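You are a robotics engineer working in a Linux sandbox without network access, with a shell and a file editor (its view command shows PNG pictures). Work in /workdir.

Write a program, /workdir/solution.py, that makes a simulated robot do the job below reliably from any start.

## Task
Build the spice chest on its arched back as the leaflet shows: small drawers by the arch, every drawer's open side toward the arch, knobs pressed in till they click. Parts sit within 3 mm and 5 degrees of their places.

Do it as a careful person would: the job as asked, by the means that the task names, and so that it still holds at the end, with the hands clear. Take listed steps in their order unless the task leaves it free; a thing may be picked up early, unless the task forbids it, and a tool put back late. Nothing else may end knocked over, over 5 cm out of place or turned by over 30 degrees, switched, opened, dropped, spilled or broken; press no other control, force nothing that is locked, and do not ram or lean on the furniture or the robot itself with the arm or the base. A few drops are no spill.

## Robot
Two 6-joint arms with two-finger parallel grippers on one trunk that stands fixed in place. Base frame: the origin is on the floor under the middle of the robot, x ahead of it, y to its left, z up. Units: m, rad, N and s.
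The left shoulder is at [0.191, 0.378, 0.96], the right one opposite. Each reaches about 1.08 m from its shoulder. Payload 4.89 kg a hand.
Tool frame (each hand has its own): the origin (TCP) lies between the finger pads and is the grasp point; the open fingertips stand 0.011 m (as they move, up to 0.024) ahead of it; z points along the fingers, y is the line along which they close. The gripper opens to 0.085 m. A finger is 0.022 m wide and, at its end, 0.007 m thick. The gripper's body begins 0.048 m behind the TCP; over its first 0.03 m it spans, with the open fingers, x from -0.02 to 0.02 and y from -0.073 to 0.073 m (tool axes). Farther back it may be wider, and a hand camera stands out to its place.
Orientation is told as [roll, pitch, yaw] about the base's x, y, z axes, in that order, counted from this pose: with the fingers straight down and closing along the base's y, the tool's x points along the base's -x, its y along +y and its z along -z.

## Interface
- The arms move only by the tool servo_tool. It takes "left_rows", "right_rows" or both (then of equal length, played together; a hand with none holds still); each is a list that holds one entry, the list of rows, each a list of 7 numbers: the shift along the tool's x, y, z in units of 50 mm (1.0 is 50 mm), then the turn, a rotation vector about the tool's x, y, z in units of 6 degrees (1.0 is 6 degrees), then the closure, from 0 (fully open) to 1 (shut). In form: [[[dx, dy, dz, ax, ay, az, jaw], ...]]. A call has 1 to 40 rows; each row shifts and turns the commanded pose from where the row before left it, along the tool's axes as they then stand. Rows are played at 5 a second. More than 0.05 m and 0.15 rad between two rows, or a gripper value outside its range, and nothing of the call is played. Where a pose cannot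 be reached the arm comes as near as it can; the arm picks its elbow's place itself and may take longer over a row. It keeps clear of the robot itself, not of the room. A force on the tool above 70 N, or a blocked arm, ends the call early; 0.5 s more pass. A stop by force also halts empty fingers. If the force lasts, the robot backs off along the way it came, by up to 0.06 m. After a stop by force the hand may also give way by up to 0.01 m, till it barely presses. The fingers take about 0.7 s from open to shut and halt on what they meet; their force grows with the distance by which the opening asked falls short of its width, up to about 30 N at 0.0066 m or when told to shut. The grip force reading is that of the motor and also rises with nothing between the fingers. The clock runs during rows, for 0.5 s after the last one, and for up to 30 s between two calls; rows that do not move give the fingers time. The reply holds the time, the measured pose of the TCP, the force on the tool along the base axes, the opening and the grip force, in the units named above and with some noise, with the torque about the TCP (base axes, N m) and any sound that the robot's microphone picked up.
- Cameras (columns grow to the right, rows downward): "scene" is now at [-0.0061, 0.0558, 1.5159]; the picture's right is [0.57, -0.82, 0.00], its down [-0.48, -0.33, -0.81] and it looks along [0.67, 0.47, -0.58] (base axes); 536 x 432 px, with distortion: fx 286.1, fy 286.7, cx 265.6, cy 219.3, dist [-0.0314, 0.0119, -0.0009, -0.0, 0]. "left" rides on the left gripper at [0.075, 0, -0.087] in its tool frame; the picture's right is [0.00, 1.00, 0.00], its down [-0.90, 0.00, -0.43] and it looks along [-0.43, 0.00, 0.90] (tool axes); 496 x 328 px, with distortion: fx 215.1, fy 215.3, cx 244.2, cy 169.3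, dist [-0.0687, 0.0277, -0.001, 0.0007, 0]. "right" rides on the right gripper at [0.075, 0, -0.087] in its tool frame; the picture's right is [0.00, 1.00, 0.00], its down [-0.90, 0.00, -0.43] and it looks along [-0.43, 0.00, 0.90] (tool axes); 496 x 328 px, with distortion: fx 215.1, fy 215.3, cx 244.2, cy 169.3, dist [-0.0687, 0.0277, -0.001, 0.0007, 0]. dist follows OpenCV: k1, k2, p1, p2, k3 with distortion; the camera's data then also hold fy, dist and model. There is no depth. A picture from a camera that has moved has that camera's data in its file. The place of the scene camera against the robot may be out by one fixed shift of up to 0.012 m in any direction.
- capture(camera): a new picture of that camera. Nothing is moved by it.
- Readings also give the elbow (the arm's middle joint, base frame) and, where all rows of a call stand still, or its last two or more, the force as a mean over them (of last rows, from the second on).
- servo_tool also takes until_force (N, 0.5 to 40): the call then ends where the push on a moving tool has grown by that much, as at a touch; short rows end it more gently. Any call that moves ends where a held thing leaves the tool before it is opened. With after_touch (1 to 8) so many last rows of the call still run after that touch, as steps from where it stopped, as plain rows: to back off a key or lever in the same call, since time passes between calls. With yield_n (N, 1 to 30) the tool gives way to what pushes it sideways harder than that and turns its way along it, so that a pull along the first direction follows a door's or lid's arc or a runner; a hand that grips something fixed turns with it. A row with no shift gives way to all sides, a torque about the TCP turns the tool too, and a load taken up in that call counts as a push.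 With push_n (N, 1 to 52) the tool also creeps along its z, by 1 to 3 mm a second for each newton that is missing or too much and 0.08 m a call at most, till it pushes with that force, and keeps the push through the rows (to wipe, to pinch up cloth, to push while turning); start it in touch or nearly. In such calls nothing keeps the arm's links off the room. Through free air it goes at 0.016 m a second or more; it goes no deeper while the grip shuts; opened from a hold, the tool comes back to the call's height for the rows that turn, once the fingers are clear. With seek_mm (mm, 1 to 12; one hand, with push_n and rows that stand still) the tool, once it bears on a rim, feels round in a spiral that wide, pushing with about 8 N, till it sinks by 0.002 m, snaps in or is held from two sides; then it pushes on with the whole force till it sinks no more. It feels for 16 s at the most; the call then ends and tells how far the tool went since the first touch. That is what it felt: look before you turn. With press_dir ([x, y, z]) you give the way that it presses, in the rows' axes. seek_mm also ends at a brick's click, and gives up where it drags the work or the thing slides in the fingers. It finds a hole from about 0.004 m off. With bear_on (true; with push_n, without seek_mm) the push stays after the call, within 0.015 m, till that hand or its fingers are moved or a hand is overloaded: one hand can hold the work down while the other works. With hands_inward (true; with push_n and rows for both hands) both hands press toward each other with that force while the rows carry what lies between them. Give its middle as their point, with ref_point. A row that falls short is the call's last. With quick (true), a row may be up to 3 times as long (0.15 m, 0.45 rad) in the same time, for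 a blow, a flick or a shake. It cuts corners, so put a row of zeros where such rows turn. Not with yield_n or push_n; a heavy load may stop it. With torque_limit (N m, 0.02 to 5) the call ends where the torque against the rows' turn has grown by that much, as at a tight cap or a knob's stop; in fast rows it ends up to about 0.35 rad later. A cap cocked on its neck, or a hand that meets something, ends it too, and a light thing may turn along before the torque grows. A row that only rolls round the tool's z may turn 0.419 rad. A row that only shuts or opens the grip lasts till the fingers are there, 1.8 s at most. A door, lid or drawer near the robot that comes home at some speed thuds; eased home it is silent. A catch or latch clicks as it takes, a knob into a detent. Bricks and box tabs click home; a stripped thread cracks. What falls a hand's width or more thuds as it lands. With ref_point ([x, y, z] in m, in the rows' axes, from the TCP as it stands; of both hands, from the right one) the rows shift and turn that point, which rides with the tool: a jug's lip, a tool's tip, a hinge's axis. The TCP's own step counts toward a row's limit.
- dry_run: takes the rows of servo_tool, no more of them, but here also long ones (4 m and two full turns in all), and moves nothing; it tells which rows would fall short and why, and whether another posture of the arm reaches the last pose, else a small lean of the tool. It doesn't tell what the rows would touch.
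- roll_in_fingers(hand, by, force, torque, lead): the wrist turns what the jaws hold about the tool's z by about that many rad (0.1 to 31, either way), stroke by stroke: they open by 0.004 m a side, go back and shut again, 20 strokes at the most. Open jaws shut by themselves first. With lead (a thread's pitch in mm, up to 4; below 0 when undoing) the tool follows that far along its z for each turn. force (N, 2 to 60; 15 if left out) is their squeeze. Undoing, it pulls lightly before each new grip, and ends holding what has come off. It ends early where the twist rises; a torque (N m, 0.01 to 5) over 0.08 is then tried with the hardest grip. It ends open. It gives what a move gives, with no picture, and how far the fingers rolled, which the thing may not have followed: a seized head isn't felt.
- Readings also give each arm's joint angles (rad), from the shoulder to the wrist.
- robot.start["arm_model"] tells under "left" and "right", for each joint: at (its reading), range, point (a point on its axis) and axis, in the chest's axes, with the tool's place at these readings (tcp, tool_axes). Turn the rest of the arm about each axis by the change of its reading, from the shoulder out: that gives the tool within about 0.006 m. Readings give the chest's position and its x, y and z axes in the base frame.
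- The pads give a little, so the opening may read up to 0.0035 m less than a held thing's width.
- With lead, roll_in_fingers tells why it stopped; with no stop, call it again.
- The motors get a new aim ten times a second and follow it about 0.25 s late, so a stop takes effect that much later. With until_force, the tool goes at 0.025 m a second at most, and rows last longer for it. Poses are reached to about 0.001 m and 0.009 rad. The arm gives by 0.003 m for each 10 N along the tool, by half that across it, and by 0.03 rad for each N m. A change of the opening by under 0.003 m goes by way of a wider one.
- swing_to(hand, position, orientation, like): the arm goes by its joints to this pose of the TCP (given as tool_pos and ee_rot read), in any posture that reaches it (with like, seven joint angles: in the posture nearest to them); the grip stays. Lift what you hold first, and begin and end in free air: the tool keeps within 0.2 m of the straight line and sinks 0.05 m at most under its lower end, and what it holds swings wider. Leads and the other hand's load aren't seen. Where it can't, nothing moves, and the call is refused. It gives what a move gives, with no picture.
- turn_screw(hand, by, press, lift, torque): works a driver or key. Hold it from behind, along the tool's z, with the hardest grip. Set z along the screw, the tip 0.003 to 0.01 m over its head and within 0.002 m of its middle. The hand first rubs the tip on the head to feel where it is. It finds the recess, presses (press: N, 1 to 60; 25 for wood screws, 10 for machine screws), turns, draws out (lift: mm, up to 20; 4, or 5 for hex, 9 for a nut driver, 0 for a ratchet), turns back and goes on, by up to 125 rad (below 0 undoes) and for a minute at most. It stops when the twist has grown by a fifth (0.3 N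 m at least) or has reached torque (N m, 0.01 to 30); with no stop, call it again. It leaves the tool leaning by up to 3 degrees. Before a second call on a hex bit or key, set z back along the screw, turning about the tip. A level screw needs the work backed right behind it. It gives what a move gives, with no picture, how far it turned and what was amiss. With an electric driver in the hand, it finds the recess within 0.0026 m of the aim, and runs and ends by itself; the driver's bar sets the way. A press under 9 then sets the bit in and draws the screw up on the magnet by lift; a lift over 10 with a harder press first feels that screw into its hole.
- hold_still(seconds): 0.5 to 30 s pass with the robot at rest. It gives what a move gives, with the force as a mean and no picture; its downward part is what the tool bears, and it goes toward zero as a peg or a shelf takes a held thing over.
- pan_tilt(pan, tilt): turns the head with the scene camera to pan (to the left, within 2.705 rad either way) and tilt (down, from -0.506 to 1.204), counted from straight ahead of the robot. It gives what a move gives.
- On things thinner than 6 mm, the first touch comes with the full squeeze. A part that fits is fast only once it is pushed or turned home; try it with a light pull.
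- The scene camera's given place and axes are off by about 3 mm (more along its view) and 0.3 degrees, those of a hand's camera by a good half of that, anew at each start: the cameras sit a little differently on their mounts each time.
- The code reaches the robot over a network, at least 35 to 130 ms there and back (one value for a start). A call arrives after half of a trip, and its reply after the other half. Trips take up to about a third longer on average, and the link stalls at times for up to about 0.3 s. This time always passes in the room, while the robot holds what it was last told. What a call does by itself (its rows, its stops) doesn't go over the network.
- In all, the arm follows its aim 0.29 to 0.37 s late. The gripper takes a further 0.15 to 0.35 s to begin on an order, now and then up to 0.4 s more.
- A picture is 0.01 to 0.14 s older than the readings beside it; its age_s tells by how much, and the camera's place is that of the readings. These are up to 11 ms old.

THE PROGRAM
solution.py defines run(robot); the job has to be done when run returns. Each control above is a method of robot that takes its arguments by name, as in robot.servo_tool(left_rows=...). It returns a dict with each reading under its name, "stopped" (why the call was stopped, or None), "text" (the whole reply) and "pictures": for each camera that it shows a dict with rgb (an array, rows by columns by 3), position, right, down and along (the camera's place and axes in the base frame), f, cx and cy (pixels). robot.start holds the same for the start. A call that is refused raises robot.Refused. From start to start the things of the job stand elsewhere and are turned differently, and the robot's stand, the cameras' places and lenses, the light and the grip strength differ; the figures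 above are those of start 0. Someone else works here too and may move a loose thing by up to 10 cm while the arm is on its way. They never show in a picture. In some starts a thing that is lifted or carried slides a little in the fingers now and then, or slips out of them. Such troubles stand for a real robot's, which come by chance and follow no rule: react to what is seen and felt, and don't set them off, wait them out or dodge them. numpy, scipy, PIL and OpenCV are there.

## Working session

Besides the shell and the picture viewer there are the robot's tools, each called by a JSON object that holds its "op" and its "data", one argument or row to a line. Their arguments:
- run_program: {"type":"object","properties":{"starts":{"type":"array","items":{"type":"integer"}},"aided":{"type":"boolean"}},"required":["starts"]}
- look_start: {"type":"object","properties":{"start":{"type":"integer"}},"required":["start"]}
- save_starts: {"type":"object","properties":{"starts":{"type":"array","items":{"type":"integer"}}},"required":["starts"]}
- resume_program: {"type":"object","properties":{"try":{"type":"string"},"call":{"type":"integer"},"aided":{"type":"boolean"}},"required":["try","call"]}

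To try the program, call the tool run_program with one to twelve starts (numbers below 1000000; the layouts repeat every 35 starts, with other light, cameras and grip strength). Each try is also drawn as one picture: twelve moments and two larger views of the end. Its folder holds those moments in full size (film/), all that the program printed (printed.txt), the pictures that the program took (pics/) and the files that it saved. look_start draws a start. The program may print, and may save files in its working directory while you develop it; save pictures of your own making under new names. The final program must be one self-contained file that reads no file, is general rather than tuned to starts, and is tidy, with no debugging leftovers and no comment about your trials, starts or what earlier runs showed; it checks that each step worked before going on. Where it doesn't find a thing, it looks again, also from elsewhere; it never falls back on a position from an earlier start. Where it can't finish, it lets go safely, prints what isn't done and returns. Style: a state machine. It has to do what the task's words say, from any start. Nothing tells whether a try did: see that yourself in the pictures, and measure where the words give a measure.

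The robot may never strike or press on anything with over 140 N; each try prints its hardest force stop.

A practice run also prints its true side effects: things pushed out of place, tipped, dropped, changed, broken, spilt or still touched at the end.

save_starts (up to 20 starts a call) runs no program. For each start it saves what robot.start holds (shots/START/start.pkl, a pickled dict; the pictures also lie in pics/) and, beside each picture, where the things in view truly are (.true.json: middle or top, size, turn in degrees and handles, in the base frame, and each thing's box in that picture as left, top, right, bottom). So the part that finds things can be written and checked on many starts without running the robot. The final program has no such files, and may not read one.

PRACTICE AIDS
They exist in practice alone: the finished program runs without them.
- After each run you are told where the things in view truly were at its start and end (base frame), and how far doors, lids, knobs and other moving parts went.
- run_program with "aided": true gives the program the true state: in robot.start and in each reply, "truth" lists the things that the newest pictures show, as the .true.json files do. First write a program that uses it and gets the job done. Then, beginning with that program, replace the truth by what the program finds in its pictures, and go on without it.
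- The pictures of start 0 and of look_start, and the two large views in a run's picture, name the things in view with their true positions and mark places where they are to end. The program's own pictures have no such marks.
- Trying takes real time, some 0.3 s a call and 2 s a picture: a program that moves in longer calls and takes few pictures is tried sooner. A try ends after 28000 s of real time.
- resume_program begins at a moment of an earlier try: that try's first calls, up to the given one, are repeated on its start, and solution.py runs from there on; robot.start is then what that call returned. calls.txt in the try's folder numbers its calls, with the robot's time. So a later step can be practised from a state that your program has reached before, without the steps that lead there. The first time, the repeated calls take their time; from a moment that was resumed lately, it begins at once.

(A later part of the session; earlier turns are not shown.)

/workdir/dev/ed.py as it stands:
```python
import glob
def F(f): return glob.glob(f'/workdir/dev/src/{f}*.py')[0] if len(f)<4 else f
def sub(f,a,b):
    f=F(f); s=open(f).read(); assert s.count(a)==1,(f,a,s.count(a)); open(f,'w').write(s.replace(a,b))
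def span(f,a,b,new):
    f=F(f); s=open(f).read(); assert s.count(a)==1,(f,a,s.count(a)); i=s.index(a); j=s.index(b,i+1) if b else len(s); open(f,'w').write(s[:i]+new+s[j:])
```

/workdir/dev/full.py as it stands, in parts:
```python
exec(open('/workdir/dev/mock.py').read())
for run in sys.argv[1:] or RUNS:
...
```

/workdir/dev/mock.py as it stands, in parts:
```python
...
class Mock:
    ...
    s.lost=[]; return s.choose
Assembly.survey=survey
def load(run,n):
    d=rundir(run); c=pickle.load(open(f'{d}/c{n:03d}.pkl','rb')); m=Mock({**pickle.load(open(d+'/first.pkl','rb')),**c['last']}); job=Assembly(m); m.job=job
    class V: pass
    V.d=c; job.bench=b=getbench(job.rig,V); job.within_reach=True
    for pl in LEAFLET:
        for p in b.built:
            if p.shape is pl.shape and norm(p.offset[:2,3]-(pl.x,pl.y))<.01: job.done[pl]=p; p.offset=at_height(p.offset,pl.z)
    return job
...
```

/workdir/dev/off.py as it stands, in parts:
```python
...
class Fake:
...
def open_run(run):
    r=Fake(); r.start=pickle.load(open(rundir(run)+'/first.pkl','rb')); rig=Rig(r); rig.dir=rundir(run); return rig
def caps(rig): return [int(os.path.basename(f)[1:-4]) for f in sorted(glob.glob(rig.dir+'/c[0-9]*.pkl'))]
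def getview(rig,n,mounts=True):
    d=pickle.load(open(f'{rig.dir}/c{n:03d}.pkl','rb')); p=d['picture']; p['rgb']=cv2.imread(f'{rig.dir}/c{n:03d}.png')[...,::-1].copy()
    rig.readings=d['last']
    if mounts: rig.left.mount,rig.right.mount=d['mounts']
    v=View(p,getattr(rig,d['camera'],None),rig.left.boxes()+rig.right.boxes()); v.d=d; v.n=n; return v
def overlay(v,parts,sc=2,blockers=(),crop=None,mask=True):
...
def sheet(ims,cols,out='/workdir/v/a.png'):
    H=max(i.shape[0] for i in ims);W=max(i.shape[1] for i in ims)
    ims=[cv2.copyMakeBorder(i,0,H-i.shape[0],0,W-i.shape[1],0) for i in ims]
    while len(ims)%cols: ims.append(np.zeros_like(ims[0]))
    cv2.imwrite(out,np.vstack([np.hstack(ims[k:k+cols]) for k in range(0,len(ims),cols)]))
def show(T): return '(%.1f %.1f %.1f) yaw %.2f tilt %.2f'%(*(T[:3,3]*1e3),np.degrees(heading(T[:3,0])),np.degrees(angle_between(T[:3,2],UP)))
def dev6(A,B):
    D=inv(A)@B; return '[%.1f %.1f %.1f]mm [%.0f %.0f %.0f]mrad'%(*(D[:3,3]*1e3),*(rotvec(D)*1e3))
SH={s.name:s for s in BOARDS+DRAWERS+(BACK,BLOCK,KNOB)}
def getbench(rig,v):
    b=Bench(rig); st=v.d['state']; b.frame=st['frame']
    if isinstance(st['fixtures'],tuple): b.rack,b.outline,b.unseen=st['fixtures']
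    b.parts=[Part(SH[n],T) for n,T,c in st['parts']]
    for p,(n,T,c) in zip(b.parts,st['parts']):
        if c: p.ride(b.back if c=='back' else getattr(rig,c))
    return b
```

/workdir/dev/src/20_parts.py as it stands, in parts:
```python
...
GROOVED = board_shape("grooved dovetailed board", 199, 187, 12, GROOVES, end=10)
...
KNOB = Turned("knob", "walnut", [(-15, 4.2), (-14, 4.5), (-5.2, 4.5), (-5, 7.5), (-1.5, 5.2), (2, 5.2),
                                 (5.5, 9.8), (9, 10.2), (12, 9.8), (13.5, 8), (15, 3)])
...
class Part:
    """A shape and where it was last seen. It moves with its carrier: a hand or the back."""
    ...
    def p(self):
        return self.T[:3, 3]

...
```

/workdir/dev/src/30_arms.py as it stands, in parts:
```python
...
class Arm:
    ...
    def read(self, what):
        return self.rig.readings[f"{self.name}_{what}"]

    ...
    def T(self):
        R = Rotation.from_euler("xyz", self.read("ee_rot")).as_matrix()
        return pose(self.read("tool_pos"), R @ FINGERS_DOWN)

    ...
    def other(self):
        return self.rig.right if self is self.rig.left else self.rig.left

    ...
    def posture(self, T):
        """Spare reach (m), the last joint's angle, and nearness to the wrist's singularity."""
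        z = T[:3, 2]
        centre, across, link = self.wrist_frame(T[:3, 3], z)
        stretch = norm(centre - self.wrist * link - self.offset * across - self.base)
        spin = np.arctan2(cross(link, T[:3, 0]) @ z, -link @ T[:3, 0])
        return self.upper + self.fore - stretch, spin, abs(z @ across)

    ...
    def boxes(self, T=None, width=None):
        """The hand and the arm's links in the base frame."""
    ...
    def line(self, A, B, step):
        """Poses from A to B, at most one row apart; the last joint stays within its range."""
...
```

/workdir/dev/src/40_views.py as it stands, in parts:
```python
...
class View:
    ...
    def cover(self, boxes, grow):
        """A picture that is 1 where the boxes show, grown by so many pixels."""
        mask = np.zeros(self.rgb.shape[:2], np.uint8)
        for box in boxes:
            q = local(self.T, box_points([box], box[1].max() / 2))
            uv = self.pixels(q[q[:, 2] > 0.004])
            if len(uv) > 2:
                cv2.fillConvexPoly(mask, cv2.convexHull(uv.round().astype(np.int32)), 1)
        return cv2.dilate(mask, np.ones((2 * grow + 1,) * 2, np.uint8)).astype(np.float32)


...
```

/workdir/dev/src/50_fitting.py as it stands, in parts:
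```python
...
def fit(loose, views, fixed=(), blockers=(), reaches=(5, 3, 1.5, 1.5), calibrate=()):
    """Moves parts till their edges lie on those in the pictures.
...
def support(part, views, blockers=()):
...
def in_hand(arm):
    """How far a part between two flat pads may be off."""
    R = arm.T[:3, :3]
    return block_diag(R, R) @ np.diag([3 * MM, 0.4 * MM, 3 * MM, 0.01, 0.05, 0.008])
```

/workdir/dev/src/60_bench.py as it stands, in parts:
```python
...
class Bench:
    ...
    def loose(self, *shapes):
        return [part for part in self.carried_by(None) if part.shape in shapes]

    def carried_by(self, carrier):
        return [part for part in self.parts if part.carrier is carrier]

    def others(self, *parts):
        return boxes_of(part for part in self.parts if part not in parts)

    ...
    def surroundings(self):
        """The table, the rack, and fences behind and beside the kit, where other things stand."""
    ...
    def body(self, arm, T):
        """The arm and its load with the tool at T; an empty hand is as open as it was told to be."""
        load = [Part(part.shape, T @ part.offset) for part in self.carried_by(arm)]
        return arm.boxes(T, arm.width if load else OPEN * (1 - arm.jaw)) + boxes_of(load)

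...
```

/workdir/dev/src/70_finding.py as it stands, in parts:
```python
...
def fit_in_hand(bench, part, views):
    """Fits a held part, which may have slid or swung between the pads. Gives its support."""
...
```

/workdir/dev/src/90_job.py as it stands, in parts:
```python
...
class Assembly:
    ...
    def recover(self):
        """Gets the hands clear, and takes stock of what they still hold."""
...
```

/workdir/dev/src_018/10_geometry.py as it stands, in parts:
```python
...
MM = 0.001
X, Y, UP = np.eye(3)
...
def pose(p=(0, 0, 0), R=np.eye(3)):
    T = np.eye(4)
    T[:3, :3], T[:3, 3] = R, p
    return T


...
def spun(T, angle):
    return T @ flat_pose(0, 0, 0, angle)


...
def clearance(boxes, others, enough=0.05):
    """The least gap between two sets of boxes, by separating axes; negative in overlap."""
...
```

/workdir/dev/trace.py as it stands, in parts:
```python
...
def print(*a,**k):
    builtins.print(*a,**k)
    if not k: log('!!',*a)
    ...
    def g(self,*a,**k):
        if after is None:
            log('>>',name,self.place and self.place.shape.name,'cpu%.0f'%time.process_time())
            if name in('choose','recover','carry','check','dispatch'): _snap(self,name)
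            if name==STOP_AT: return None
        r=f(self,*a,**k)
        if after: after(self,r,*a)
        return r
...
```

```bash
cd /workdir && python3 - <<'E'
exec(open('dev/ed.py').read())
sub('40','q[:, 2] > 0.004','q[:, 2] > 0.015')
E
sed -n '/>> survey/,/>> choose/p' runs/021_start7/log.txt | grep -v " t[0-9]" | head -24 | cut -c1-150; awk '/>> pick grooved/,/>> slide_home grooved/' runs/021_start7/log.txt | grep -v " t[0-9]" | cut -c1-190
```

```text
>> survey side cpu2
  #26 capture left
  #28 capture left
  #30 capture left
   found plain dovetailed board (745.2 211.7 780.8) yaw 89.84 tilt 0.29
   found shelf (834.7 212.1 781.0) yaw -90.09 tilt 0.11
   orient flip False [  0.   -36.62  -0.02 -36.67] (834.7 212.1 781.0) yaw -90.09 tilt 0.11
   found grooved dovetailed board (791.4 217.9 779.0) yaw -89.96 tilt 0.71
   orient flip False [  0.   -35.99  -0.01 -35.98] (791.4 217.9 779.0) yaw -89.96 tilt 0.71
   found side (700.2 212.0 780.5) yaw 90.06 tilt 0.18
   orient flip False [   0.   -102.97  -21.7   -80.53] (700.2 212.0 780.5) yaw 90.06 tilt 0.18
   found side (655.1 212.0 780.8) yaw 90.02 tilt 0.03
   orient flip False [   0.   -112.06  -24.3   -87.27] (655.1 212.0 780.8) yaw 90.02 tilt 0.03
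   found divider (880.1 166.8 779.8) yaw 90.55 tilt 0.05
   found divider (879.8 257.0 780.0) yaw 89.65 tilt 0.02
  #32 capture right
  #34 capture right
  #36 capture right
   found wide drawer (658.1 -280.2 773.9) yaw 71.87 tilt 0.31
   orient flip True [   0.   -197.11 -181.44  -15.66] (658.1 -280.2 773.9) yaw -108.13 tilt 0.31
   found small drawer (774.4 -209.3 773.7) yaw 38.02 tilt 0.23
   orient flip False [  0.   -79.16 -83.47 -15.65] (774.4 -209.3 773.7) yaw 38.02 tilt 0.23
   found small drawer (766.3 -333.9 773.4) yaw 68.39 tilt 0.11
   orient flip False [   0.   -136.87 -115.24  -35.39] (766.3 -333.9 773.4) yaw 68.39 tilt 0.11
>> pick grooved dovetailed board cpu7
  #128 capture left
   grasped grooved dovetailed board left cost 0.00 (790.3 216.8 779.0) yaw -89.73 tilt 0.92 w 0.0122 [1.1 -0.6 0.0]mm [-0 0 -2]mrad sup 0.80 142
>> dispatch grooved dovetailed board cpu7
>> carry grooved dovetailed board cpu7
>> align grooved dovetailed board cpu8
  #137 capture right
  #139 capture left
  #140 capture right
   at [1.1 -0.8 89.6]mm [13 -2 -15]mrad slid [1.8 -0.3 2.3]mm [15 -13 -8]mrad chest (737.1 -11.5 748.3) yaw -178.0 sup 0.70 337 0.84 1532
   orient flip False [  0.   -48.28  -0.01 -48.14] (740.3 -74.2 872.9) yaw 1.13 tilt 0.76
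>> enter grooved dovetailed board cpu8
   h [0.5 0.5 70.9]mm [-1 -5 -0]mrad *
  #145 capture left
  #146 capture right
   at [0.4 0.4 75.5]mm [2 -6 -5]mrad slid [1.6 -0.5 2.1]mm [18 -14 -12]mrad chest (736.8 -11.4 748.3) yaw -177.9 sup 0.64 250 0.82 973
   h [0.5 1.1 70.4]mm [-3 -10 3]mrad *
  #154 capture left
  #155 capture right
   at [0.3 1.5 74.4]mm [1 -3 4]mrad slid [1.7 -0.5 2.0]mm [20 -15 -12]mrad chest (736.6 -11.4 748.3) yaw -178.0 sup 0.62 248 0.82 946
   h [0.7 -1.5 70.7]mm [-1 -6 2]mrad *
  #163 capture left
  #164 capture right
   at [-0.7 -0.9 75.0]mm [-1 0 1]mrad slid [1.6 -0.7 2.3]mm [18 -17 -13]mrad chest (736.8 -11.4 748.3) yaw -177.9 sup 0.66 250 0.82 949
   h [1.3 -0.1 71.3]mm [-3 -5 1]mrad *
  #168 capture left
  #169 capture right
   at [1.2 0.2 75.6]mm [-1 -5 -1]mrad slid [1.8 -0.7 2.2]mm [20 -19 -15]mrad chest (736.6 -11.6 748.3) yaw -177.9 sup 0.64 250 0.81 970
   h [-0.4 0.3 71.6]mm [1 -4 -1]mrad *
  #177 capture left
  #178 capture right
   at [-1.2 0.6 75.7]mm [0 6 1]mrad slid [1.6 -0.6 2.1]mm [20 -17 -13]mrad chest (736.8 -11.6 748.4) yaw -177.9 sup 0.67 250 0.83 938
   h [0.9 1.4 71.0]mm [1 -5 -1]mrad *
  #183 capture left
  #184 capture right
   at [0.3 1.4 74.5]mm [2 4 1]mrad slid [1.3 -0.6 2.2]mm [19 -17 -13]mrad chest (736.9 -11.4 748.3) yaw -177.9 sup 0.68 249 0.83 947
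   h [-0.1 -2.1 70.8]mm [2 -10 3]mrad *
  #191 capture left
  #192 capture right
   at [0.2 -2.0 74.6]mm [-1 -3 -4]mrad slid [1.7 -0.6 2.3]mm [15 -18 -11]mrad chest (737.0 -11.5 748.2) yaw -178.0 sup 0.66 248 0.83 971
   h [-0.3 1.4 71.1]mm [-0 -9 6]mrad *
  #196 capture left
  #197 capture right
   at [-0.8 1.7 74.4]mm [3 -1 4]mrad slid [1.7 -0.6 2.2]mm [17 -19 -12]mrad chest (736.8 -11.6 748.3) yaw -178.0 sup 0.65 248 0.83 937
   h [1.9 -1.0 71.4]mm [-5 -7 -1]mrad *
  #201 capture left
  #202 capture right
   at [0.5 -1.0 75.5]mm [-3 -4 -3]mrad slid [1.6 -0.6 2.2]mm [18 -16 -11]mrad chest (736.8 -11.4 748.3) yaw -177.9 sup 0.65 250 0.83 971
!! enter: the grooved dovetailed board does not find its way in
>> recover grooved dovetailed board cpu12
>> choose grooved dovetailed board cpu12
>> inspect grooved dovetailed board cpu12
  #206 capture right
  #208 capture right
  #210 capture right
   sits side -0.2 [-0.7 -0.2 -0.3]mm [-0 -1 0]mrad sup 0.89 699 chest 0.89
   sits side -0.2 [0.2 -0.5 -0.3]mm [1 1 1]mrad sup 0.94 912 chest 0.89
   sits plain do -0.6 [-0.3 0.3 -0.8]mm [4 2 -1]mrad sup 0.91 734 chest 0.89
>> choose grooved dovetailed board cpu13
>> dispatch grooved dovetailed board cpu13
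>> carry grooved dovetailed board cpu13
>> align grooved dovetailed board cpu13
  #214 capture right
  #216 capture left
  #217 capture right
   at [1.3 -0.5 85.5]mm [9 4 -4]mrad slid [1.7 0.1 0.0]mm [3 3 0]mrad chest (736.9 -11.6 748.3) yaw -177.8 sup 0.64 390 0.86 1475
   orient flip False [  0.   -47.3    0.5  -47.52] (740.5 -74.0 868.9) yaw 1.89 tilt 0.54
>> enter grooved dovetailed board cpu14
   h [0.0 -0.4 70.0]mm [-1 3 -4]mrad *
  #225 capture left
  #226 capture right
   at [2.4 -0.3 73.8]mm [-6 -3 0]mrad slid [4.0 0.4 0.1]mm [-0 7 5]mrad chest (737.1 -11.5 748.2) yaw -177.8 sup 0.72 182 0.84 882
   h [0.0 0.5 70.5]mm [2 -7 0]mrad *
  #231 capture left
  #232 capture right
   at [-1.3 1.2 73.3]mm [-6 -2 5]mrad slid [4.0 0.7 -0.2]mm [-8 7 10]mrad chest (737.1 -11.5 748.3) yaw -177.8 sup 0.77 177 0.83 863
   h [-0.7 -0.8 69.3]mm [4 8 5]mrad *
  #240 capture left
  #241 capture right
   at [-0.6 -0.9 74.1]mm [1 8 8]mrad slid [3.8 0.6 -0.1]mm [-12 10 13]mrad chest (737.1 -11.3 748.3) yaw -177.8 sup 0.78 188 0.84 868
   h [0.3 -0.6 60.7]mm [-1 -1 -1]mrad 
  #245 capture left
  #246 capture right
   at [-0.1 -0.2 60.4]mm [1 -1 -0]mrad slid [3.6 0.9 -0.3]mm [-10 10 14]mrad chest (737.2 -11.5 748.4) yaw -177.8 sup 0.81 205 0.83 881
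>> slide_home grooved dovetailed board cpu15
```

```bash
cd /workdir && cat > /tmp/d.py <<'E'
exec(open('/workdir/dev/off.py').read())
rig=open_run('021_start7'); b=getbench(rig,getview(rig,32)); g=b.loose(GROOVED)[0]
ims=[]
for parts in ([],b.parts):
  for n in (26,28,30): ims.append(overlay(getview(rig,n),parts,sc=2.5,crop=(g.p+UP*.02,500),mask=False))
sheet(ims,3)
E
python3 /tmp/d.py
```

```text
(no output)
```

View /workdir/v/a.png

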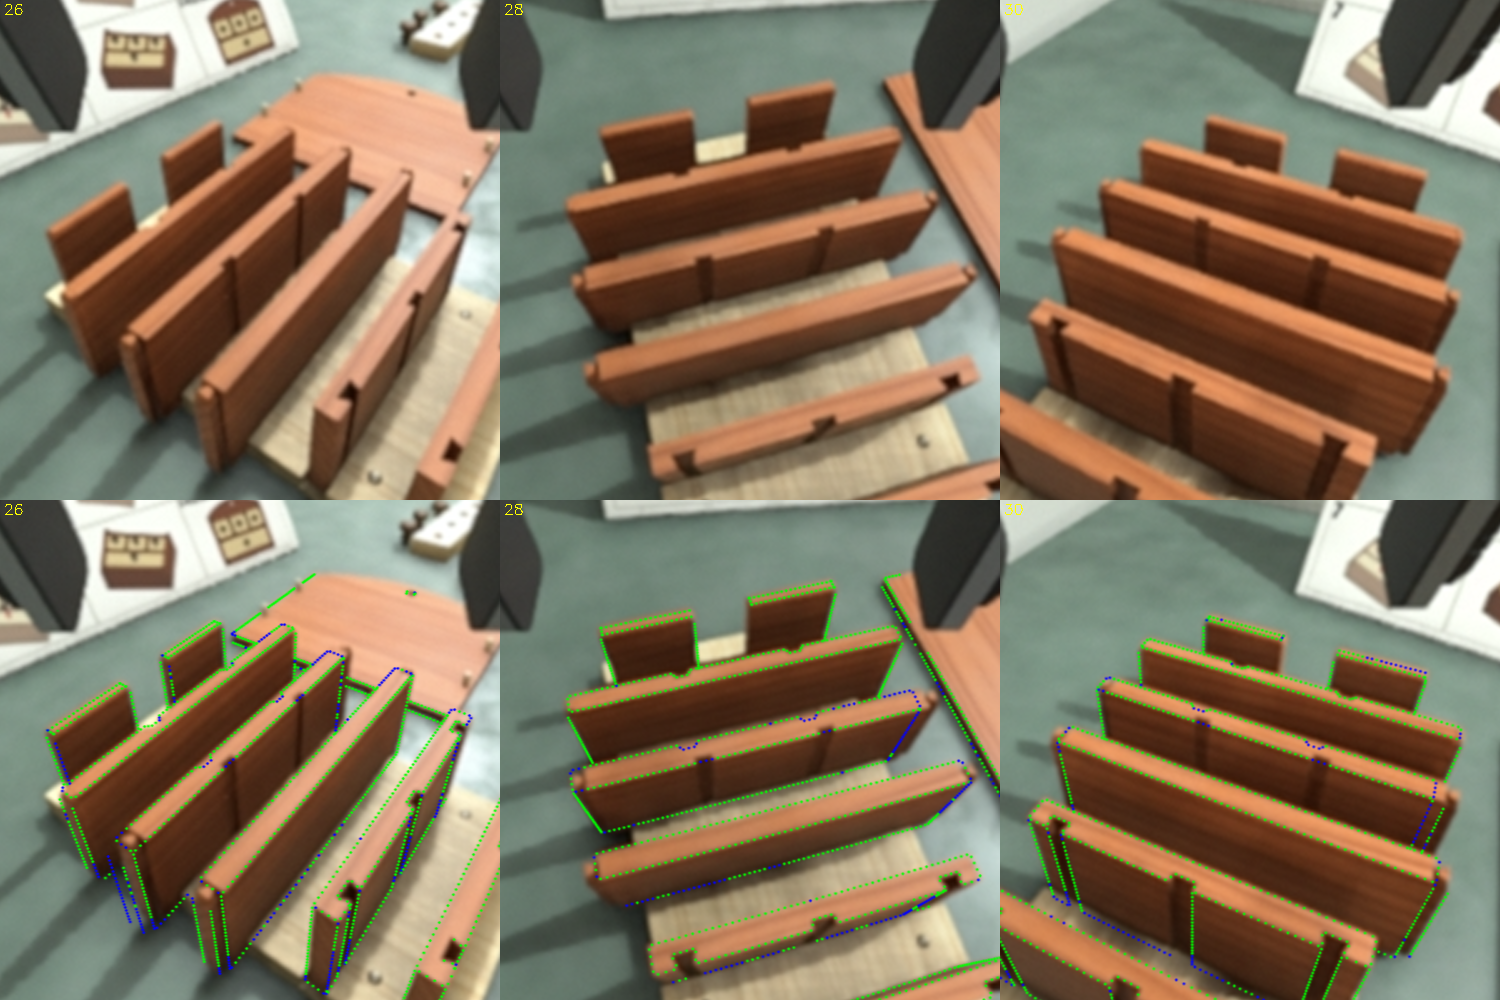

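```bash
cd /workdir && cat > /tmp/d.py <<'E'
exec(open('/workdir/dev/off.py').read())
rig=open_run('021_start7'); b=getbench(rig,getview(rig,145)); g=b.carried_by(rig.left)[0]
vs=[getview(rig,n) for n in (137,139,140)]
ims=[overlay(v,b.parts,sc=2,crop=(g.p,640),mask=False) for v in vs]
sheet(ims,3)
for sp in (0,np.pi):
  for dx in range(-10,11,2):
    t=Part(g.shape,spun(g.T@pose(X*dx*MM),sp)); fit({t:in_hand(rig.left)},vs,blockers=b.others(g),reaches=(2.5,1.5)); s=support(t,vs,b.others(g))
    print(sp>0,dx,dev6(g.T,t.T)[:18],'%.2f %d'%s,round(s.score))
E
python3 /tmp/d.py
```

```text
False -10 [-10.1 -0.0 0.1]mm 0.55 365 37
False -8 [-6.9 0.0 -0.0]mm  0.57 358 44
False -6 [-6.4 -0.0 -0.0]mm 0.58 358 47
False -4 [-2.3 0.1 -0.1]mm  0.68 339 77
False -2 [-1.3 0.0 -0.0]mm  0.67 337 73
False 0 [-0.2 -0.1 0.1]mm  0.72 339 90
False 2 [1.8 0.0 0.0]mm [3 0.68 340 77
False 4 [3.6 -0.1 0.0]mm [ 0.80 339 119
False 6 [5.2 0.0 -0.1]mm [ 0.66 336 72
False 8 [8.0 0.1 -0.1]mm [ 0.68 374 85
False 10 [9.9 0.2 -0.1]mm [ 0.62 348 58
True -10 [-10.5 -0.1 0.1]mm 0.51 427 27
True -8 [-6.5 0.1 -0.0]mm  0.53 418 35
True -6 [-4.8 0.2 -0.2]mm  0.60 403 60
True -4 [-3.4 -0.1 0.2]mm  0.60 399 60
True -2 [-2.2 0.0 -0.1]mm  0.64 398 76
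True 0 [-0.0 -0.1 0.1]mm  0.64 396 75
True 2 [3.3 -0.0 0.1]mm [ 0.77 392 126
True 4 [3.8 0.0 -0.1]mm [ 0.80 393 136
True 6 [5.1 -0.0 -0.0]mm  0.69 390 95
True 8 [8.0 0.0 -0.0]mm [ 0.64 425 80
True 10 [9.8 0.3 -0.2]mm [ 0.58 400 53
```

View /workdir/v/a.png

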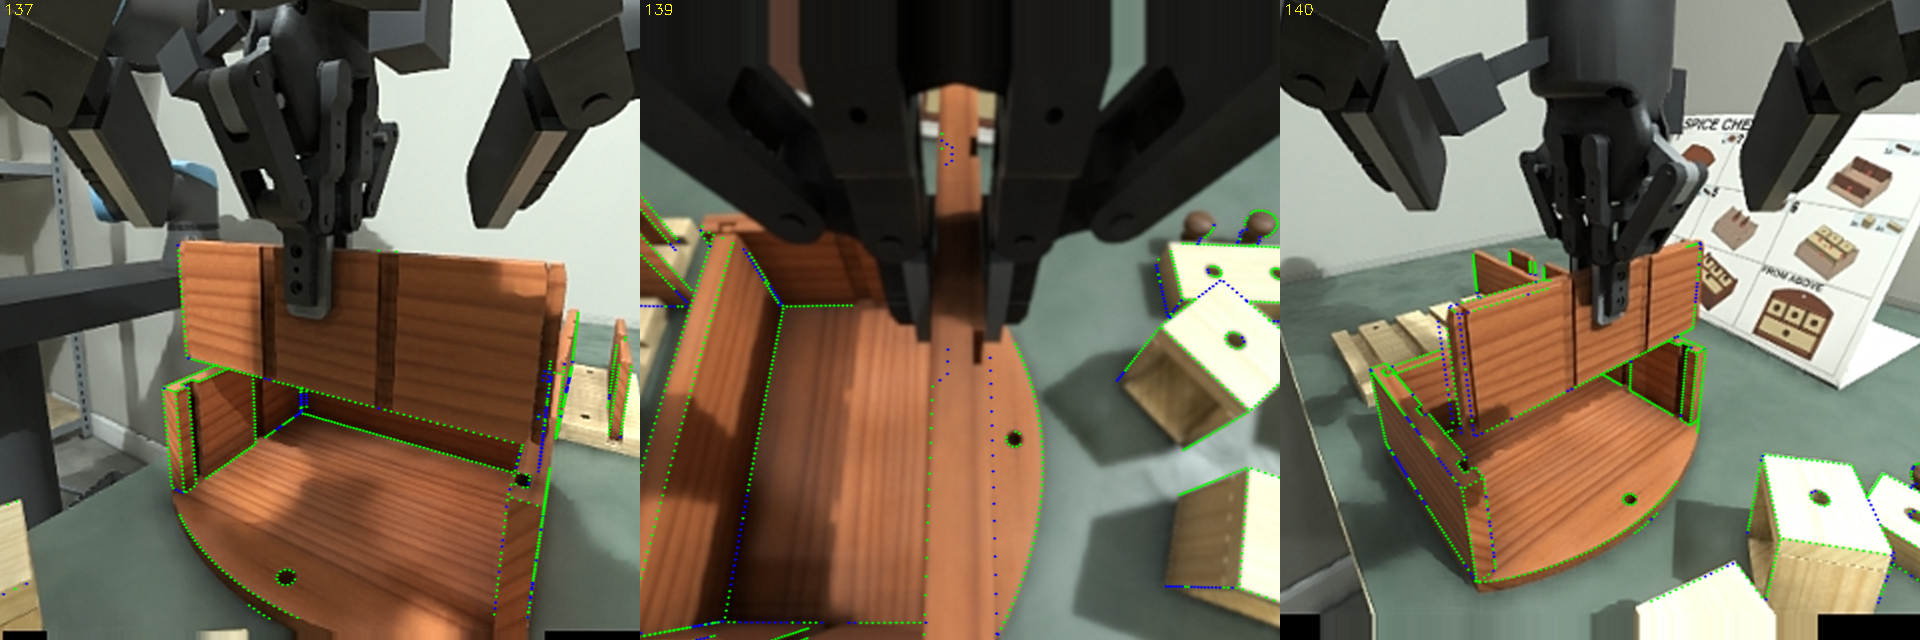

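```bash
cd /workdir; grep -v '^  #' runs/021_start11/log.txt | grep "sits plain\|>> press\|>> inspect" | cut -c1-150; echo; grep -v '^  #' runs/021_start6/log.txt | awk '/>> select knob/,0' | grep -v "sits \(side\|plain\|groo\|divi\|small\|wide\)" | cut -c1-190 | head -60
```

```text
   sits plain do -0.1 [0.7 0.5 -0.2]mm [5 1 -2]mrad sup 0.86 349 chest 0.82
>> inspect None cpu20
   sits plain do 0.4 [0.6 0.1 0.3]mm [-0 -1 0]mrad sup 0.86 596 chest 0.70
>> press None cpu24
>> inspect None cpu24
   sits plain do 0.7 [-0.4 0.1 0.6]mm [1 2 1]mrad sup 0.93 508 chest 0.70
>> press None cpu27
>> inspect None cpu27
   sits plain do 3.1 [0.0 -0.3 2.1]mm [-1 10 3]mrad sup 0.87 643 chest 0.69
>> press None cpu30
>> inspect None cpu30
   sits plain do 0.3 [0.6 0.1 -0.1]mm [-2 -4 3]mrad sup 0.85 649 chest 0.69
>> press None cpu33
>> inspect None cpu33
   sits plain do 1.4 [-0.6 -0.0 1.2]mm [-2 2 1]mrad sup 0.87 508 chest 0.70
>> press None cpu36
>> inspect None cpu36
   sits plain do 2.5 [0.7 -0.1 1.7]mm [-2 8 5]mrad sup 0.84 648 chest 0.67
>> press None cpu40

>> select knob cpu15
>> pick knob cpu15
   grasped knob right cost 1.10 (810.8 -276.7 746.5) yaw -81.37 tilt 76.00 w 0.0214 [0.5 -0.3 1.3]mm [-0 5 1]mrad sup 0.72 33
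>> dispatch knob cpu16
>> carry knob cpu16
>> align knob cpu16
   at [0.1 1.1 26.5]mm [8 -0 -1]mrad slid [-0.1 0.6 0.7]mm [7 -1 0]mrad chest (732.6 -37.8 749.0) yaw -103.1 sup 0.57 30 0.61 2293
>> enter knob cpu16
   h [0.3 -0.6 7.2]mm [-4 -4 0]mrad *
   h [-1.1 1.0 7.5]mm [2 6 -1]mrad *
   h [0.4 -0.6 7.2]mm [0 -2 -1]mrad *
   h [1.5 0.3 6.9]mm [1 -2 -1]mrad *
   h [-0.3 -0.3 7.2]mm [1 -2 -2]mrad *
   h [1.9 2.4 7.8]mm [-2 6 8]mrad *
   h [-0.9 -1.2 7.4]mm [1 -2 -1]mrad *
   h [-0.5 0.4 7.5]mm [-5 -4 -2]mrad *
   h [1.8 -1.2 7.0]mm [-3 1 6]mrad *
!! enter: the knob does not find its way in
>> recover knob cpu16
>> choose knob cpu16
>> inspect knob cpu16
   sits shelf 1.0 [-0.1 0.6 0.4]mm [-2 -6 10]mrad sup 0.69 445 chest 0.68
>> press knob cpu19
>> choose knob cpu19
>> inspect knob cpu19
   sits shelf 0.6 [-0.4 -0.3 0.4]mm [3 -3 -10]mrad sup 0.67 442 chest 0.72
>> press knob cpu21
>> choose knob cpu21
>> inspect knob cpu21
   sits shelf 0.4 [-0.1 1.0 -0.3]mm [-3 -6 9]mrad sup 0.69 461 chest 0.70
>> press knob cpu24
>> choose knob cpu24
>> inspect knob cpu24
   sits shelf -0.1 [-0.2 0.0 -0.4]mm [-1 4 -6]mrad sup 0.67 437 chest 0.69
>> press knob cpu27
>> choose knob cpu27
>> inspect knob cpu27
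   sits shelf 2.6 [0.0 -0.1 1.0]mm [-1 -16 -5]mrad sup 0.72 423 chest 0.73
>> press knob cpu29
>> choose knob cpu29
>> dispatch knob cpu29
>> set_down knob cpu29
>> choose knob cpu29
>> withdraw knob cpu29
!! Not done: 1 x shelf, 4 x knob
```

```bash
cd /workdir && for s in 0 6 7 9 11 14 16; do grep "  sits" runs/021_start$s/log.txt | sed 's/plain do/plain/;s/small dr/small/;s/wide dra/wide/' | awk -v s=$s '{n++} $3=="None"||$3>1.6{print s,$0} END{print s,"n=",n}' | cut -c1-120; done; awk '/>> align knob/,/>> recover/' runs/021_start6/log.txt | head -22 | cut -c1-230
```

```text
0 n= 14
6    sits divider 1.9 [-0.2 0.4 1.8]mm [-1 -1 3]mrad sup 0.67 133 chest 0.68
6    sits divider 2.1 [-1.2 -0.6 2.1]mm [1 -1 -1]mrad sup 0.64 159 chest 0.68
6    sits divider 2.1 [-0.9 -0.3 2.0]mm [-0 -1 -4]mrad sup 0.69 146 chest 0.72
6    sits divider 4.4 [-1.0 0.4 4.4]mm [-2 -2 -1]mrad sup 0.69 166 chest 0.70
6    sits divider 1.9 [0.3 0.4 1.8]mm [-1 -1 4]mrad sup 0.69 133 chest 0.69
6    sits divider 5.3 [-0.8 0.5 5.3]mm [-0 1 1]mrad sup 0.66 168 chest 0.69
6    sits shelf 2.6 [0.0 -0.1 1.0]mm [-1 -16 -5]mrad sup 0.72 423 chest 0.73
6    sits divider 2.1 [-0.8 -0.3 2.1]mm [-1 -0 1]mrad sup 0.67 148 chest 0.73
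6 n= 66
7 n= 28
9 n= 14
11    sits divider 2.2 [2.3 -0.1 2.0]mm [-1 6 -2]mrad sup 0.70 122 chest 0.70
11    sits divider 5.3 [1.1 1.4 5.3]mm [-2 1 -2]mrad sup 0.75 149 chest 0.70
11    sits plain 3.1 [0.0 -0.3 2.1]mm [-1 10 3]mrad sup 0.87 643 chest 0.69
11    sits divider 3.2 [-0.9 -1.0 3.2]mm [-2 -0 -5]mrad sup 0.69 191 chest 0.69
11    sits divider 5.0 [1.4 1.3 5.0]mm [-2 1 -4]mrad sup 0.72 147 chest 0.70
11    sits plain 2.5 [0.7 -0.1 1.7]mm [-2 8 5]mrad sup 0.84 648 chest 0.67
11    sits divider 1.8 [1.5 -0.3 1.8]mm [0 2 1]mrad sup 0.70 154 chest 0.67
11    sits divider 5.0 [-0.6 -0.4 5.0]mm [1 -1 -1]mrad sup 0.65 140 chest 0.67
11 n= 105
14 n= 30
16 n= 30
>> align knob cpu16
  #311 t527.4 r742 Lx16 [0.8052,0.1154,0.9291] [-0.003,-0.976,-1.846] F[0.6,-0.3,0.0] w0.0852   
  #312 capture left
  #313 t528.6 r744 Lx2 [0.8096,0.1143,0.9313] [-0.003,-0.976,-1.901] F[0.8,0.2,0.1] w0.0852   
  #314 capture left
  #315 capture right
   at [0.1 1.1 26.5]mm [8 -0 -1]mrad slid [-0.1 0.6 0.7]mm [7 -1 0]mrad chest (732.6 -37.8 749.0) yaw -103.1 sup 0.57 30 0.61 2293
>> enter knob cpu16
  #316 t530.3 r747 Rx3 [0.7616,0.022,0.8544] [0.0,1.108,2.911] F[0.6,-0.1,-0.2] w0.0214   
  #317 t531.2 r748 Rx1 [0.7609,0.0234,0.8542] [0.0,1.107,2.911] F[-0.6,0.2,-0.2] w0.0214   
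  #318 t534.1 r753 Rx12 [0.7612,0.0231,0.8481] [-0.007,1.111,2.906] F[1.2,-0.2,1.5] w0.0214 {'until_force': 4} stopped in row 12 (right hand): the force on the tool changed by as much as was asked; the commanded pose now  
   h [0.3 -0.6 7.2]mm [-4 -4 0]mrad *
  #319 t536.0 r756 Rx6 [0.7616,0.0239,0.8573] [-0.007,1.11,2.906] F[0.1,-0.5,-0.2] w0.0214   
  #320 t536.9 r756 Rx1 [0.7596,0.0231,0.854] [0.016,1.103,2.927] F[0.2,-0.2,-0.4] w0.0214   
  #321 t539.3 r760 Rx11 [0.7595,0.0222,0.8485] [0.016,1.105,2.925] F[0.3,-0.1,1.9] w0.0214 {'until_force': 4} stopped in row 9 (right hand): the force on the tool changed by as much as was asked; the commanded pose now l 
   h [-1.1 1.0 7.5]mm [2 6 -1]mrad *
  #322 t541.2 r762 Rx6 [0.7595,0.0226,0.8571] [0.016,1.103,2.925] F[-0.3,0.2,0.2] w0.0214   
  #323 t542.1 r763 Rx1 [0.7613,0.0221,0.8538] [-0.004,1.101,2.91] F[0.1,-0.4,-0.3] w0.0214   
  #324 t544.8 r767 Rx11 [0.7613,0.0232,0.8481] [-0.003,1.107,2.908] F[-0.1,-0.7,1.3] w0.0214 {'until_force': 4} stopped in row 11 (right hand): the force on the tool changed by as much as was asked; the commanded pose now  
   h [0.4 -0.6 7.2]mm [0 -2 -1]mrad *
  #325 t546.7 r771 Rx6 [0.7613,0.0226,0.8579] [-0.004,1.105,2.908] F[-0.1,-0.8,-0.3] w0.0214   
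  #326 t547.6 r772 Rx1 [0.7599,0.0228,0.8534] [-0.004,1.105,2.908] F[0.1,0.1,-0.1] w0.0214   
```

```bash
cd /workdir && cat > /tmp/d.py <<'E'
exec(open('/workdir/dev/off.py').read())
rig=open_run('021_start6'); ns=caps(rig); print([n for n in ns if 295<n<360]); b=getbench(rig,getview(rig,315)); g=b.carried_by(rig.right)[0]
vs=[getview(rig,n) for n in (312,314,315)]
fit_in_hand(b,g,vs)
ims=[overlay(vs[1],b.parts,sc=1.5,crop=(g.p,480))]+[overlay(v,ps,sc=5 if v.n!=315 else 3,crop=(g.p,480),mask=False) for v in vs[1:] for ps in ([],b.parts)]
n=[n for n in ns if n<312][-1]; v=getview(rig,n); b=getbench(rig,v); k=min(b.loose(KNOB),key=lambda k:k.p[2]); ims.append(overlay(v,b.parts,sc=4,crop=(k.p,480),mask=False))
print([t for t in v.d['truth'] if 'knob' in str(t.get('name'))][:3] if v.d['truth'] else None)
sheet(ims,3)
E
python3 /tmp/d.py
```

```text
[296, 297, 301, 302, 304, 312, 314, 315, 349, 351, 353]
[{'name': 'walnut drawer knob', 'centre': [0.912, -0.21, 0.755], 'size': [0.021, 0.021, 0.03], 'yaw': -114.0, 'tilt': 0, 'foot_top_z': [0.74, 0.77]}, {'name': 'walnut drawer knob', 'centre': [0.807, -0.276, 0.748], 'size': [0.021, 0.021, 0.03], 'yaw': 113.0, 'tilt': 76, 'foot_top_z': [0.733, 0.764]}, {'name': 'walnut drawer knob', 'centre': [0.965, -0.346, 0.755], 'size': [0.021, 0.021, 0.03], 'yaw': 39.0, 'tilt': 0, 'foot_top_z': [0.74, 0.77]}]
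```

View /workdir/v/a.png

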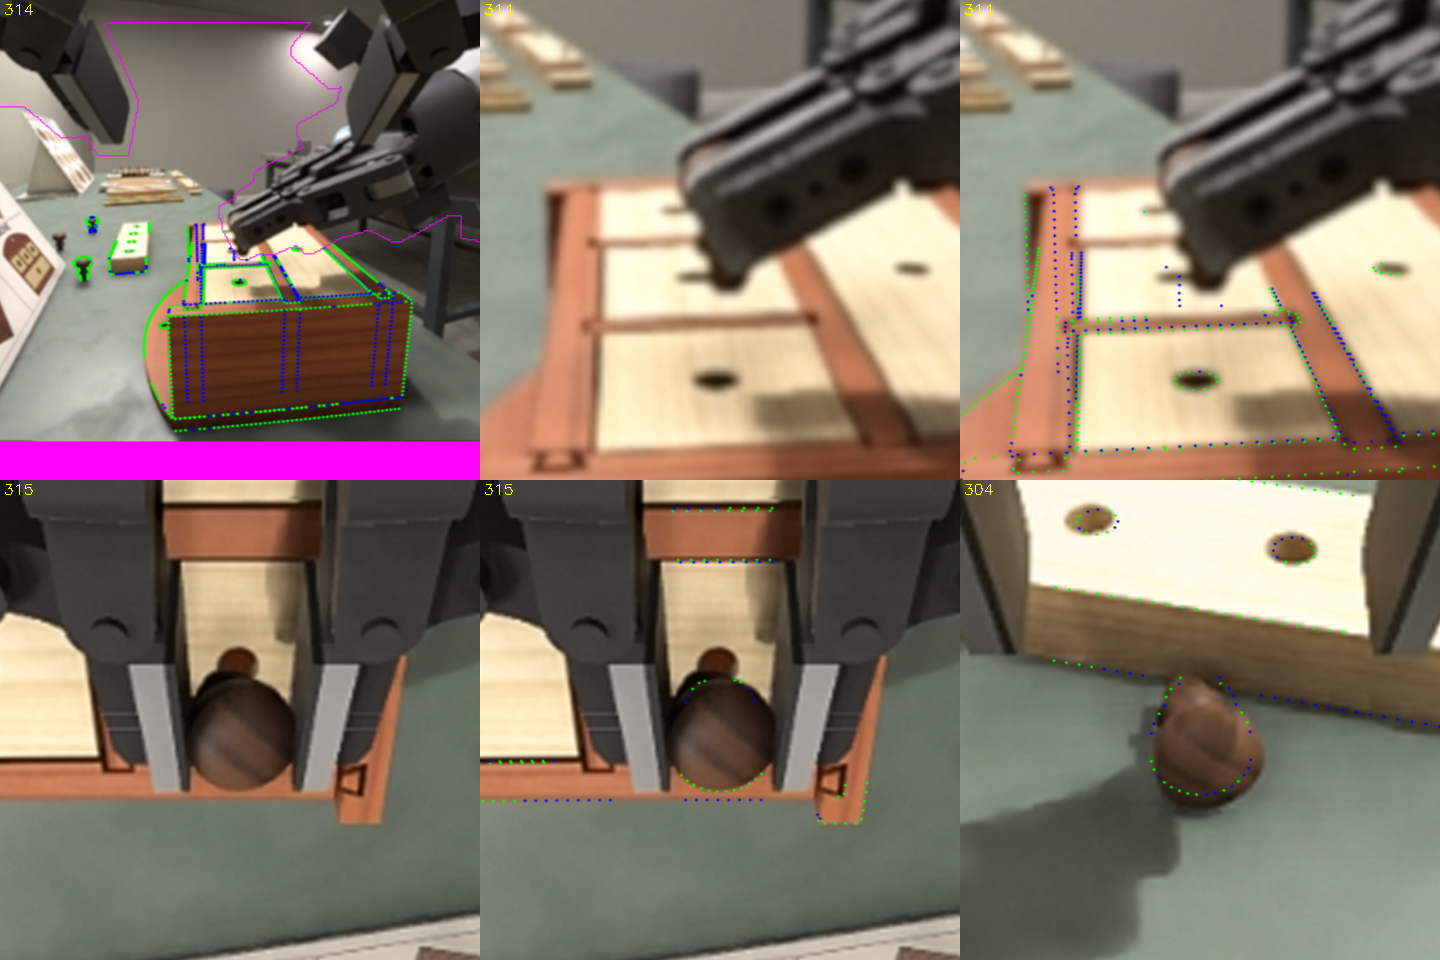

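```bash
cd /workdir && cat >> dev/off.py <<'E'
class _U(pickle.Unpickler):
    def persistent_load(s,i): return s.robot if i[0]=='robot' else globals()[i[1]] if i[0]=='cls' else SH[i[1]]
def getjob(path,robot=None):
    u=_U(open(path,'rb')); u.robot=robot or Fake(); return u.load()
E
for s in 18 23 0; do grep -B7 -m1 "no free way" runs/021_start$s/log.txt | cut -c1-150; done
cat > /tmp/d.py <<'E'
exec(open('/workdir/dev/mock.py').read().replace('Assembly.survey=survey',''))
_go=Bench.go
def go(s,arm,goal,rest=0):
    T0=arm.T
    try: _go(s,arm,goal,rest)
    except Trouble:
        print(traceback.extract_stack()[-2].name,'from',show(T0),np.round(arm.posture(T0),2),'to',show(goal),np.round(arm.posture(goal),2),'other',show(arm.other.T))
        for T in [arm.T]+arm.line(arm.T,goal,.05): print(np.round(arm.posture(T),2),[round(clearance(s.body(arm,T),[o])*1e3) for o in s.surroundings()],round(clearance(s.body(arm,T),arm.other.boxes())*1e3),end='; ')
        print(); raise
Bench.go=go
for s,st in ((18,'survey'),(23,'align'),(0,'align')):
    f=sorted(glob.glob(f'runs/021_start{s}/s*recover.job'))[0]; m=Mock({}); job=getjob(f,m); m.job=job; m.r=job.rig.readings; m.state=st
    try: getattr(job,st)()
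    except Trouble as t: print(s,t)
E
python3 /tmp/d.py
```

```text
  #20 t31.3 r41 Rx12 [0.7758,-0.0407,0.9031] [-0.002,-0.63,1.265] F[-0.2,0.2,-0.1] w0.0851   
  #21 capture right
  #22 t33.9 r45 Rx9 [0.7363,0.0161,0.9331] [0.002,-0.033,2.073] F[0.7,0.3,0.0] w0.0851   
  #23 capture right
  #24 t37.1 r49 Rx12 [0.5003,-0.183,1.039] [0.002,-0.003,0.491] F[-0.2,0.1,-0.5] w0.0851   
>> survey side cpu1
  #25 t38.5 r51 Rx3 [0.5445,-0.3054,1.0389] [-0.005,0.002,0.234] F[0.5,-0.3,0.4] w0.0851   
!! survey: there is no free way for the left arm
  #108 t168.1 r235 Lx2 [0.7949,0.263,0.8111] [0.005,0.003,-1.574] F[-0.09,0.11,0.04] w0.0123   
   grasped plain dovetailed board left cost 0.00 (795.1 262.3 779.4) yaw 89.82 tilt 0.29 w 0.0123 [0.4 0.2 0.1]mm [-0 0 -1]mrad sup 0.85 132
  #109 t169.7 r237 Lx4 [0.7946,0.2629,0.8346] [0.005,0.003,-1.576] F[0.9,0.4,-1.2] w0.0123   
>> dispatch plain dovetailed board cpu7
>> carry plain dovetailed board cpu7
  #110 t173.6 r242 Lx15 [0.7599,-0.0549,0.9038] [-0.002,0.0,-0.513] F[-0.1,0.2,-0.5] w0.0123   
>> align plain dovetailed board cpu7
!! align: there is no free way for the right arm
  #347 t549.2 r829 Lx2 [0.9361,0.171,0.8185] [0.005,-0.141,-0.452] F[0.22,-0.07,0.05] w0.0494   
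   grasped small drawer left cost 0.14 (938.2 170.2 774.5) yaw -25.86 tilt 0.31 w 0.0494 [-0.1 -0.1 -0.4]mm [0 2 0]mrad sup 0.93 145
  #348 t550.8 r831 Lx4 [0.9361,0.1715,0.8442] [0.005,-0.141,-0.452] F[0.0,-0.1,0.0] w0.0494   
>> dispatch small drawer cpu18
>> carry small drawer cpu18
  #349 t555.5 r838 Lx19 [0.6009,0.48,0.9137] [0.002,-0.141,0.874] F[-0.1,0.1,-0.2] w0.0494   
>> align small drawer cpu18
!! align: there is no free way for the right arm
look from (544.6 543.9 1038.6) yaw -166.08 tilt 179.89 [ 0.32 -0.28  0.  ] to (691.9 337.9 966.3) yaw 153.23 tilt 155.46 [ 0.34 -0.6   0.25] other (544.5 -305.4 1038.9) yaw -166.59 tilt 179.69
[ 0.32 -0.28  0.  ] [50, 50, -50, 50] 50; [ 0.33 -0.33  0.05] [50, 50, -33, 50] 50; [ 0.33 -0.37  0.1 ] [50, 50, -16, 50] 50; [ 0.34 -0.42  0.14] [50, 50, 1, 50] 50; [ 0.34 -0.46  0.17] [50, 50, 19, 50] 50; [ 0.34 -0.51  0.2 ] [50, 50, 38, 50] 50; [ 0.34 -0.56  0.23] [50, 50, 50, 50] 50; [ 0.34 -0.6   0.25] [50, 50, 50, 50] 50; 
18 there is no free way for the left arm
look from (587.3 115.2 895.3) yaw 150.32 tilt 126.89 [ 0.2  -1.26  0.79] to (623.9 -113.6 961.3) yaw -156.90 tilt 126.82 [0.44 0.1  0.13] other (759.9 -54.9 903.8) yaw 150.61 tilt 179.89
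[ 0.2  -1.26  0.79] [50, 50, 50, 50] 24; [ 0.24 -1.09  0.74] [50, 50, 50, 50] 13; [ 0.27 -0.92  0.68] [50, 50, 50, 50] 21; [ 0.31 -0.75  0.59] [50, 50, 50, 50] 25; [ 0.34 -0.58  0.49] [50, 50, 50, 50] 36; [ 0.37 -0.41  0.36] [50, 50, 50, 50] 50; [ 0.4  -0.24  0.21] [50, 50, 50, 50] 50; [ 0.42 -0.07  0.04] [50, 50, 50, 50] 49; [0.44 0.1  0.13] [50, 50, 50, 50] 50; 
23 there is no free way for the right arm
0 it is not clear which way round the small drawer is
```

```bash
cd /workdir && ls runs/021_start0/*recover.job; grep -A9 -m1 "no free way" runs/021_start0/log.txt | cut -c1-150;  grep -v "^  #\|^   " runs/021_start0/log.txt | awk '/wide drawer/,0' | cut -d' ' -f2,3 | tr '\n' ';' | cut -c1-2000; grep "Rx" runs/021_start0/log.txt | tail -n 12 | cut -c1-110
```

```text
runs/021_start0/s349_recover.job
runs/021_start0/s351_recover.job
runs/021_start0/s379_recover.job
runs/021_start0/s487_recover.job
runs/021_start0/s489_recover.job
runs/021_start0/s491_recover.job
runs/021_start0/s510_recover.job
runs/021_start0/s512_recover.job
!! align: there is no free way for the right arm
>> recover small drawer cpu19
  #350 t557.1 r841 Lx1 [0.6011,0.4798,0.9137] [0.002,-0.142,0.873] F[-0.11,0.27,-0.54] w0.0494   
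>> choose small drawer cpu19
>> dispatch small drawer cpu19
>> carry small drawer cpu19
  #351 t558.1 r843 Lx1 [0.6009,0.4828,0.9147] [0.0,-0.142,0.873] F[0.0,-0.1,-0.1] w0.0494   
>> align small drawer cpu19
!! align: there is no free way for the right arm
>> recover small drawer cpu20
check wide;choose wide;select wide;pick wide;dispatch wide;carry wide;align wide;recover wide;choose wide;dispatch wide;carry wide;align wide;enter wide;slide_home wide;check knob;choose knob;select knob;pick knob;dispatch knob;carry knob;align knob;enter knob;slide_home knob;check knob;choose knob;select knob;pick knob;dispatch knob;carry knob;align knob;enter knob;slide_home knob;check knob;choose knob;select knob;pick knob;dispatch knob;set_down knob;choose knob;survey knob;choose knob;select knob;pick knob;dispatch knob;carry knob;align knob;enter knob;slide_home knob;check knob;choose knob;select knob;pick knob;dispatch knob;carry knob;align knob;align: there;recover knob;choose knob;dispatch knob;carry knob;align knob;align: there;recover knob;choose knob;dispatch knob;carry knob;align knob;align: there;recover knob;choose knob;dispatch knob;set_down knob;choose knob;survey knob;choose knob;select knob;pick knob;dispatch knob;carry knob;align knob;align: there;recover knob;choose knob;dispatch knob;carry knob;align knob;align: there;recover knob;choose knob;dispatch knob;set_down knob;choose knob;withdraw knob;Not done:;
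  #375 t607.9 r912 Rx13 [0.4997,0.3821,0.9286] [0.007,-1.126,0.382] F[-0.4,-0.2,-0.4] w0.0853   
  #377 t611.3 r919 Rx13 [0.6646,0.3205,0.9783] [0.005,-0.777,1.688] F[-0.5,-1.1,0.7] w0.0853   
  #382 t622.8 r939 Rx19 [0.5431,0.3979,0.8847] [0.003,-1.384,0.387] F[0.58,0.21,0.61] w0.0853   
  #384 t627.5 r948 Rx19 [0.6641,0.3188,0.9783] [0.004,-0.779,1.688] F[-1.0,0.7,-0.3] w0.0853   
  #404 t667.0 r1013 Rx22 [0.4838,0.391,0.8676] [2.99,-1.564,-2.454] F[-0.1,0.3,0.5] w0.0853   
  #406 t670.4 r1018 Rx13 [0.5644,0.2706,0.953] [-0.009,-0.974,1.604] F[-0.2,-0.8,-0.1] w0.0853   
  #426 t700.4 r1065 Rx11 [0.5378,0.4689,0.8932] [-0.002,-1.328,0.534] F[0.8,0.2,0.3] w0.0853   
  #428 t703.4 r1069 Rx11 [0.6457,0.3668,0.9586] [0.004,-0.976,1.59] F[1.3,0.2,-0.3] w0.0853   
  #442 t723.0 r1103 Rx12 [0.4416,-0.093,1.0399] [0.002,-0.007,0.71] F[-0.6,-0.1,0.1] w0.0853   
  #467 t769.4 r1161 Rx13 [0.5779,0.3862,0.9305] [-0.005,-0.974,1.312] F[-0.3,-0.1,-0.4] w0.0853   
  #469 t772.0 r1166 Rx9 [0.5401,0.4505,0.892] [0.002,-1.328,0.503] F[0.1,0.0,0.4] w0.0853   
  #519 t858.0 r1286 Rx13 [0.4395,-0.0924,1.0386] [0.0,-0.005,0.714] F[-0.3,0.3,-0.3] w0.0853   
```

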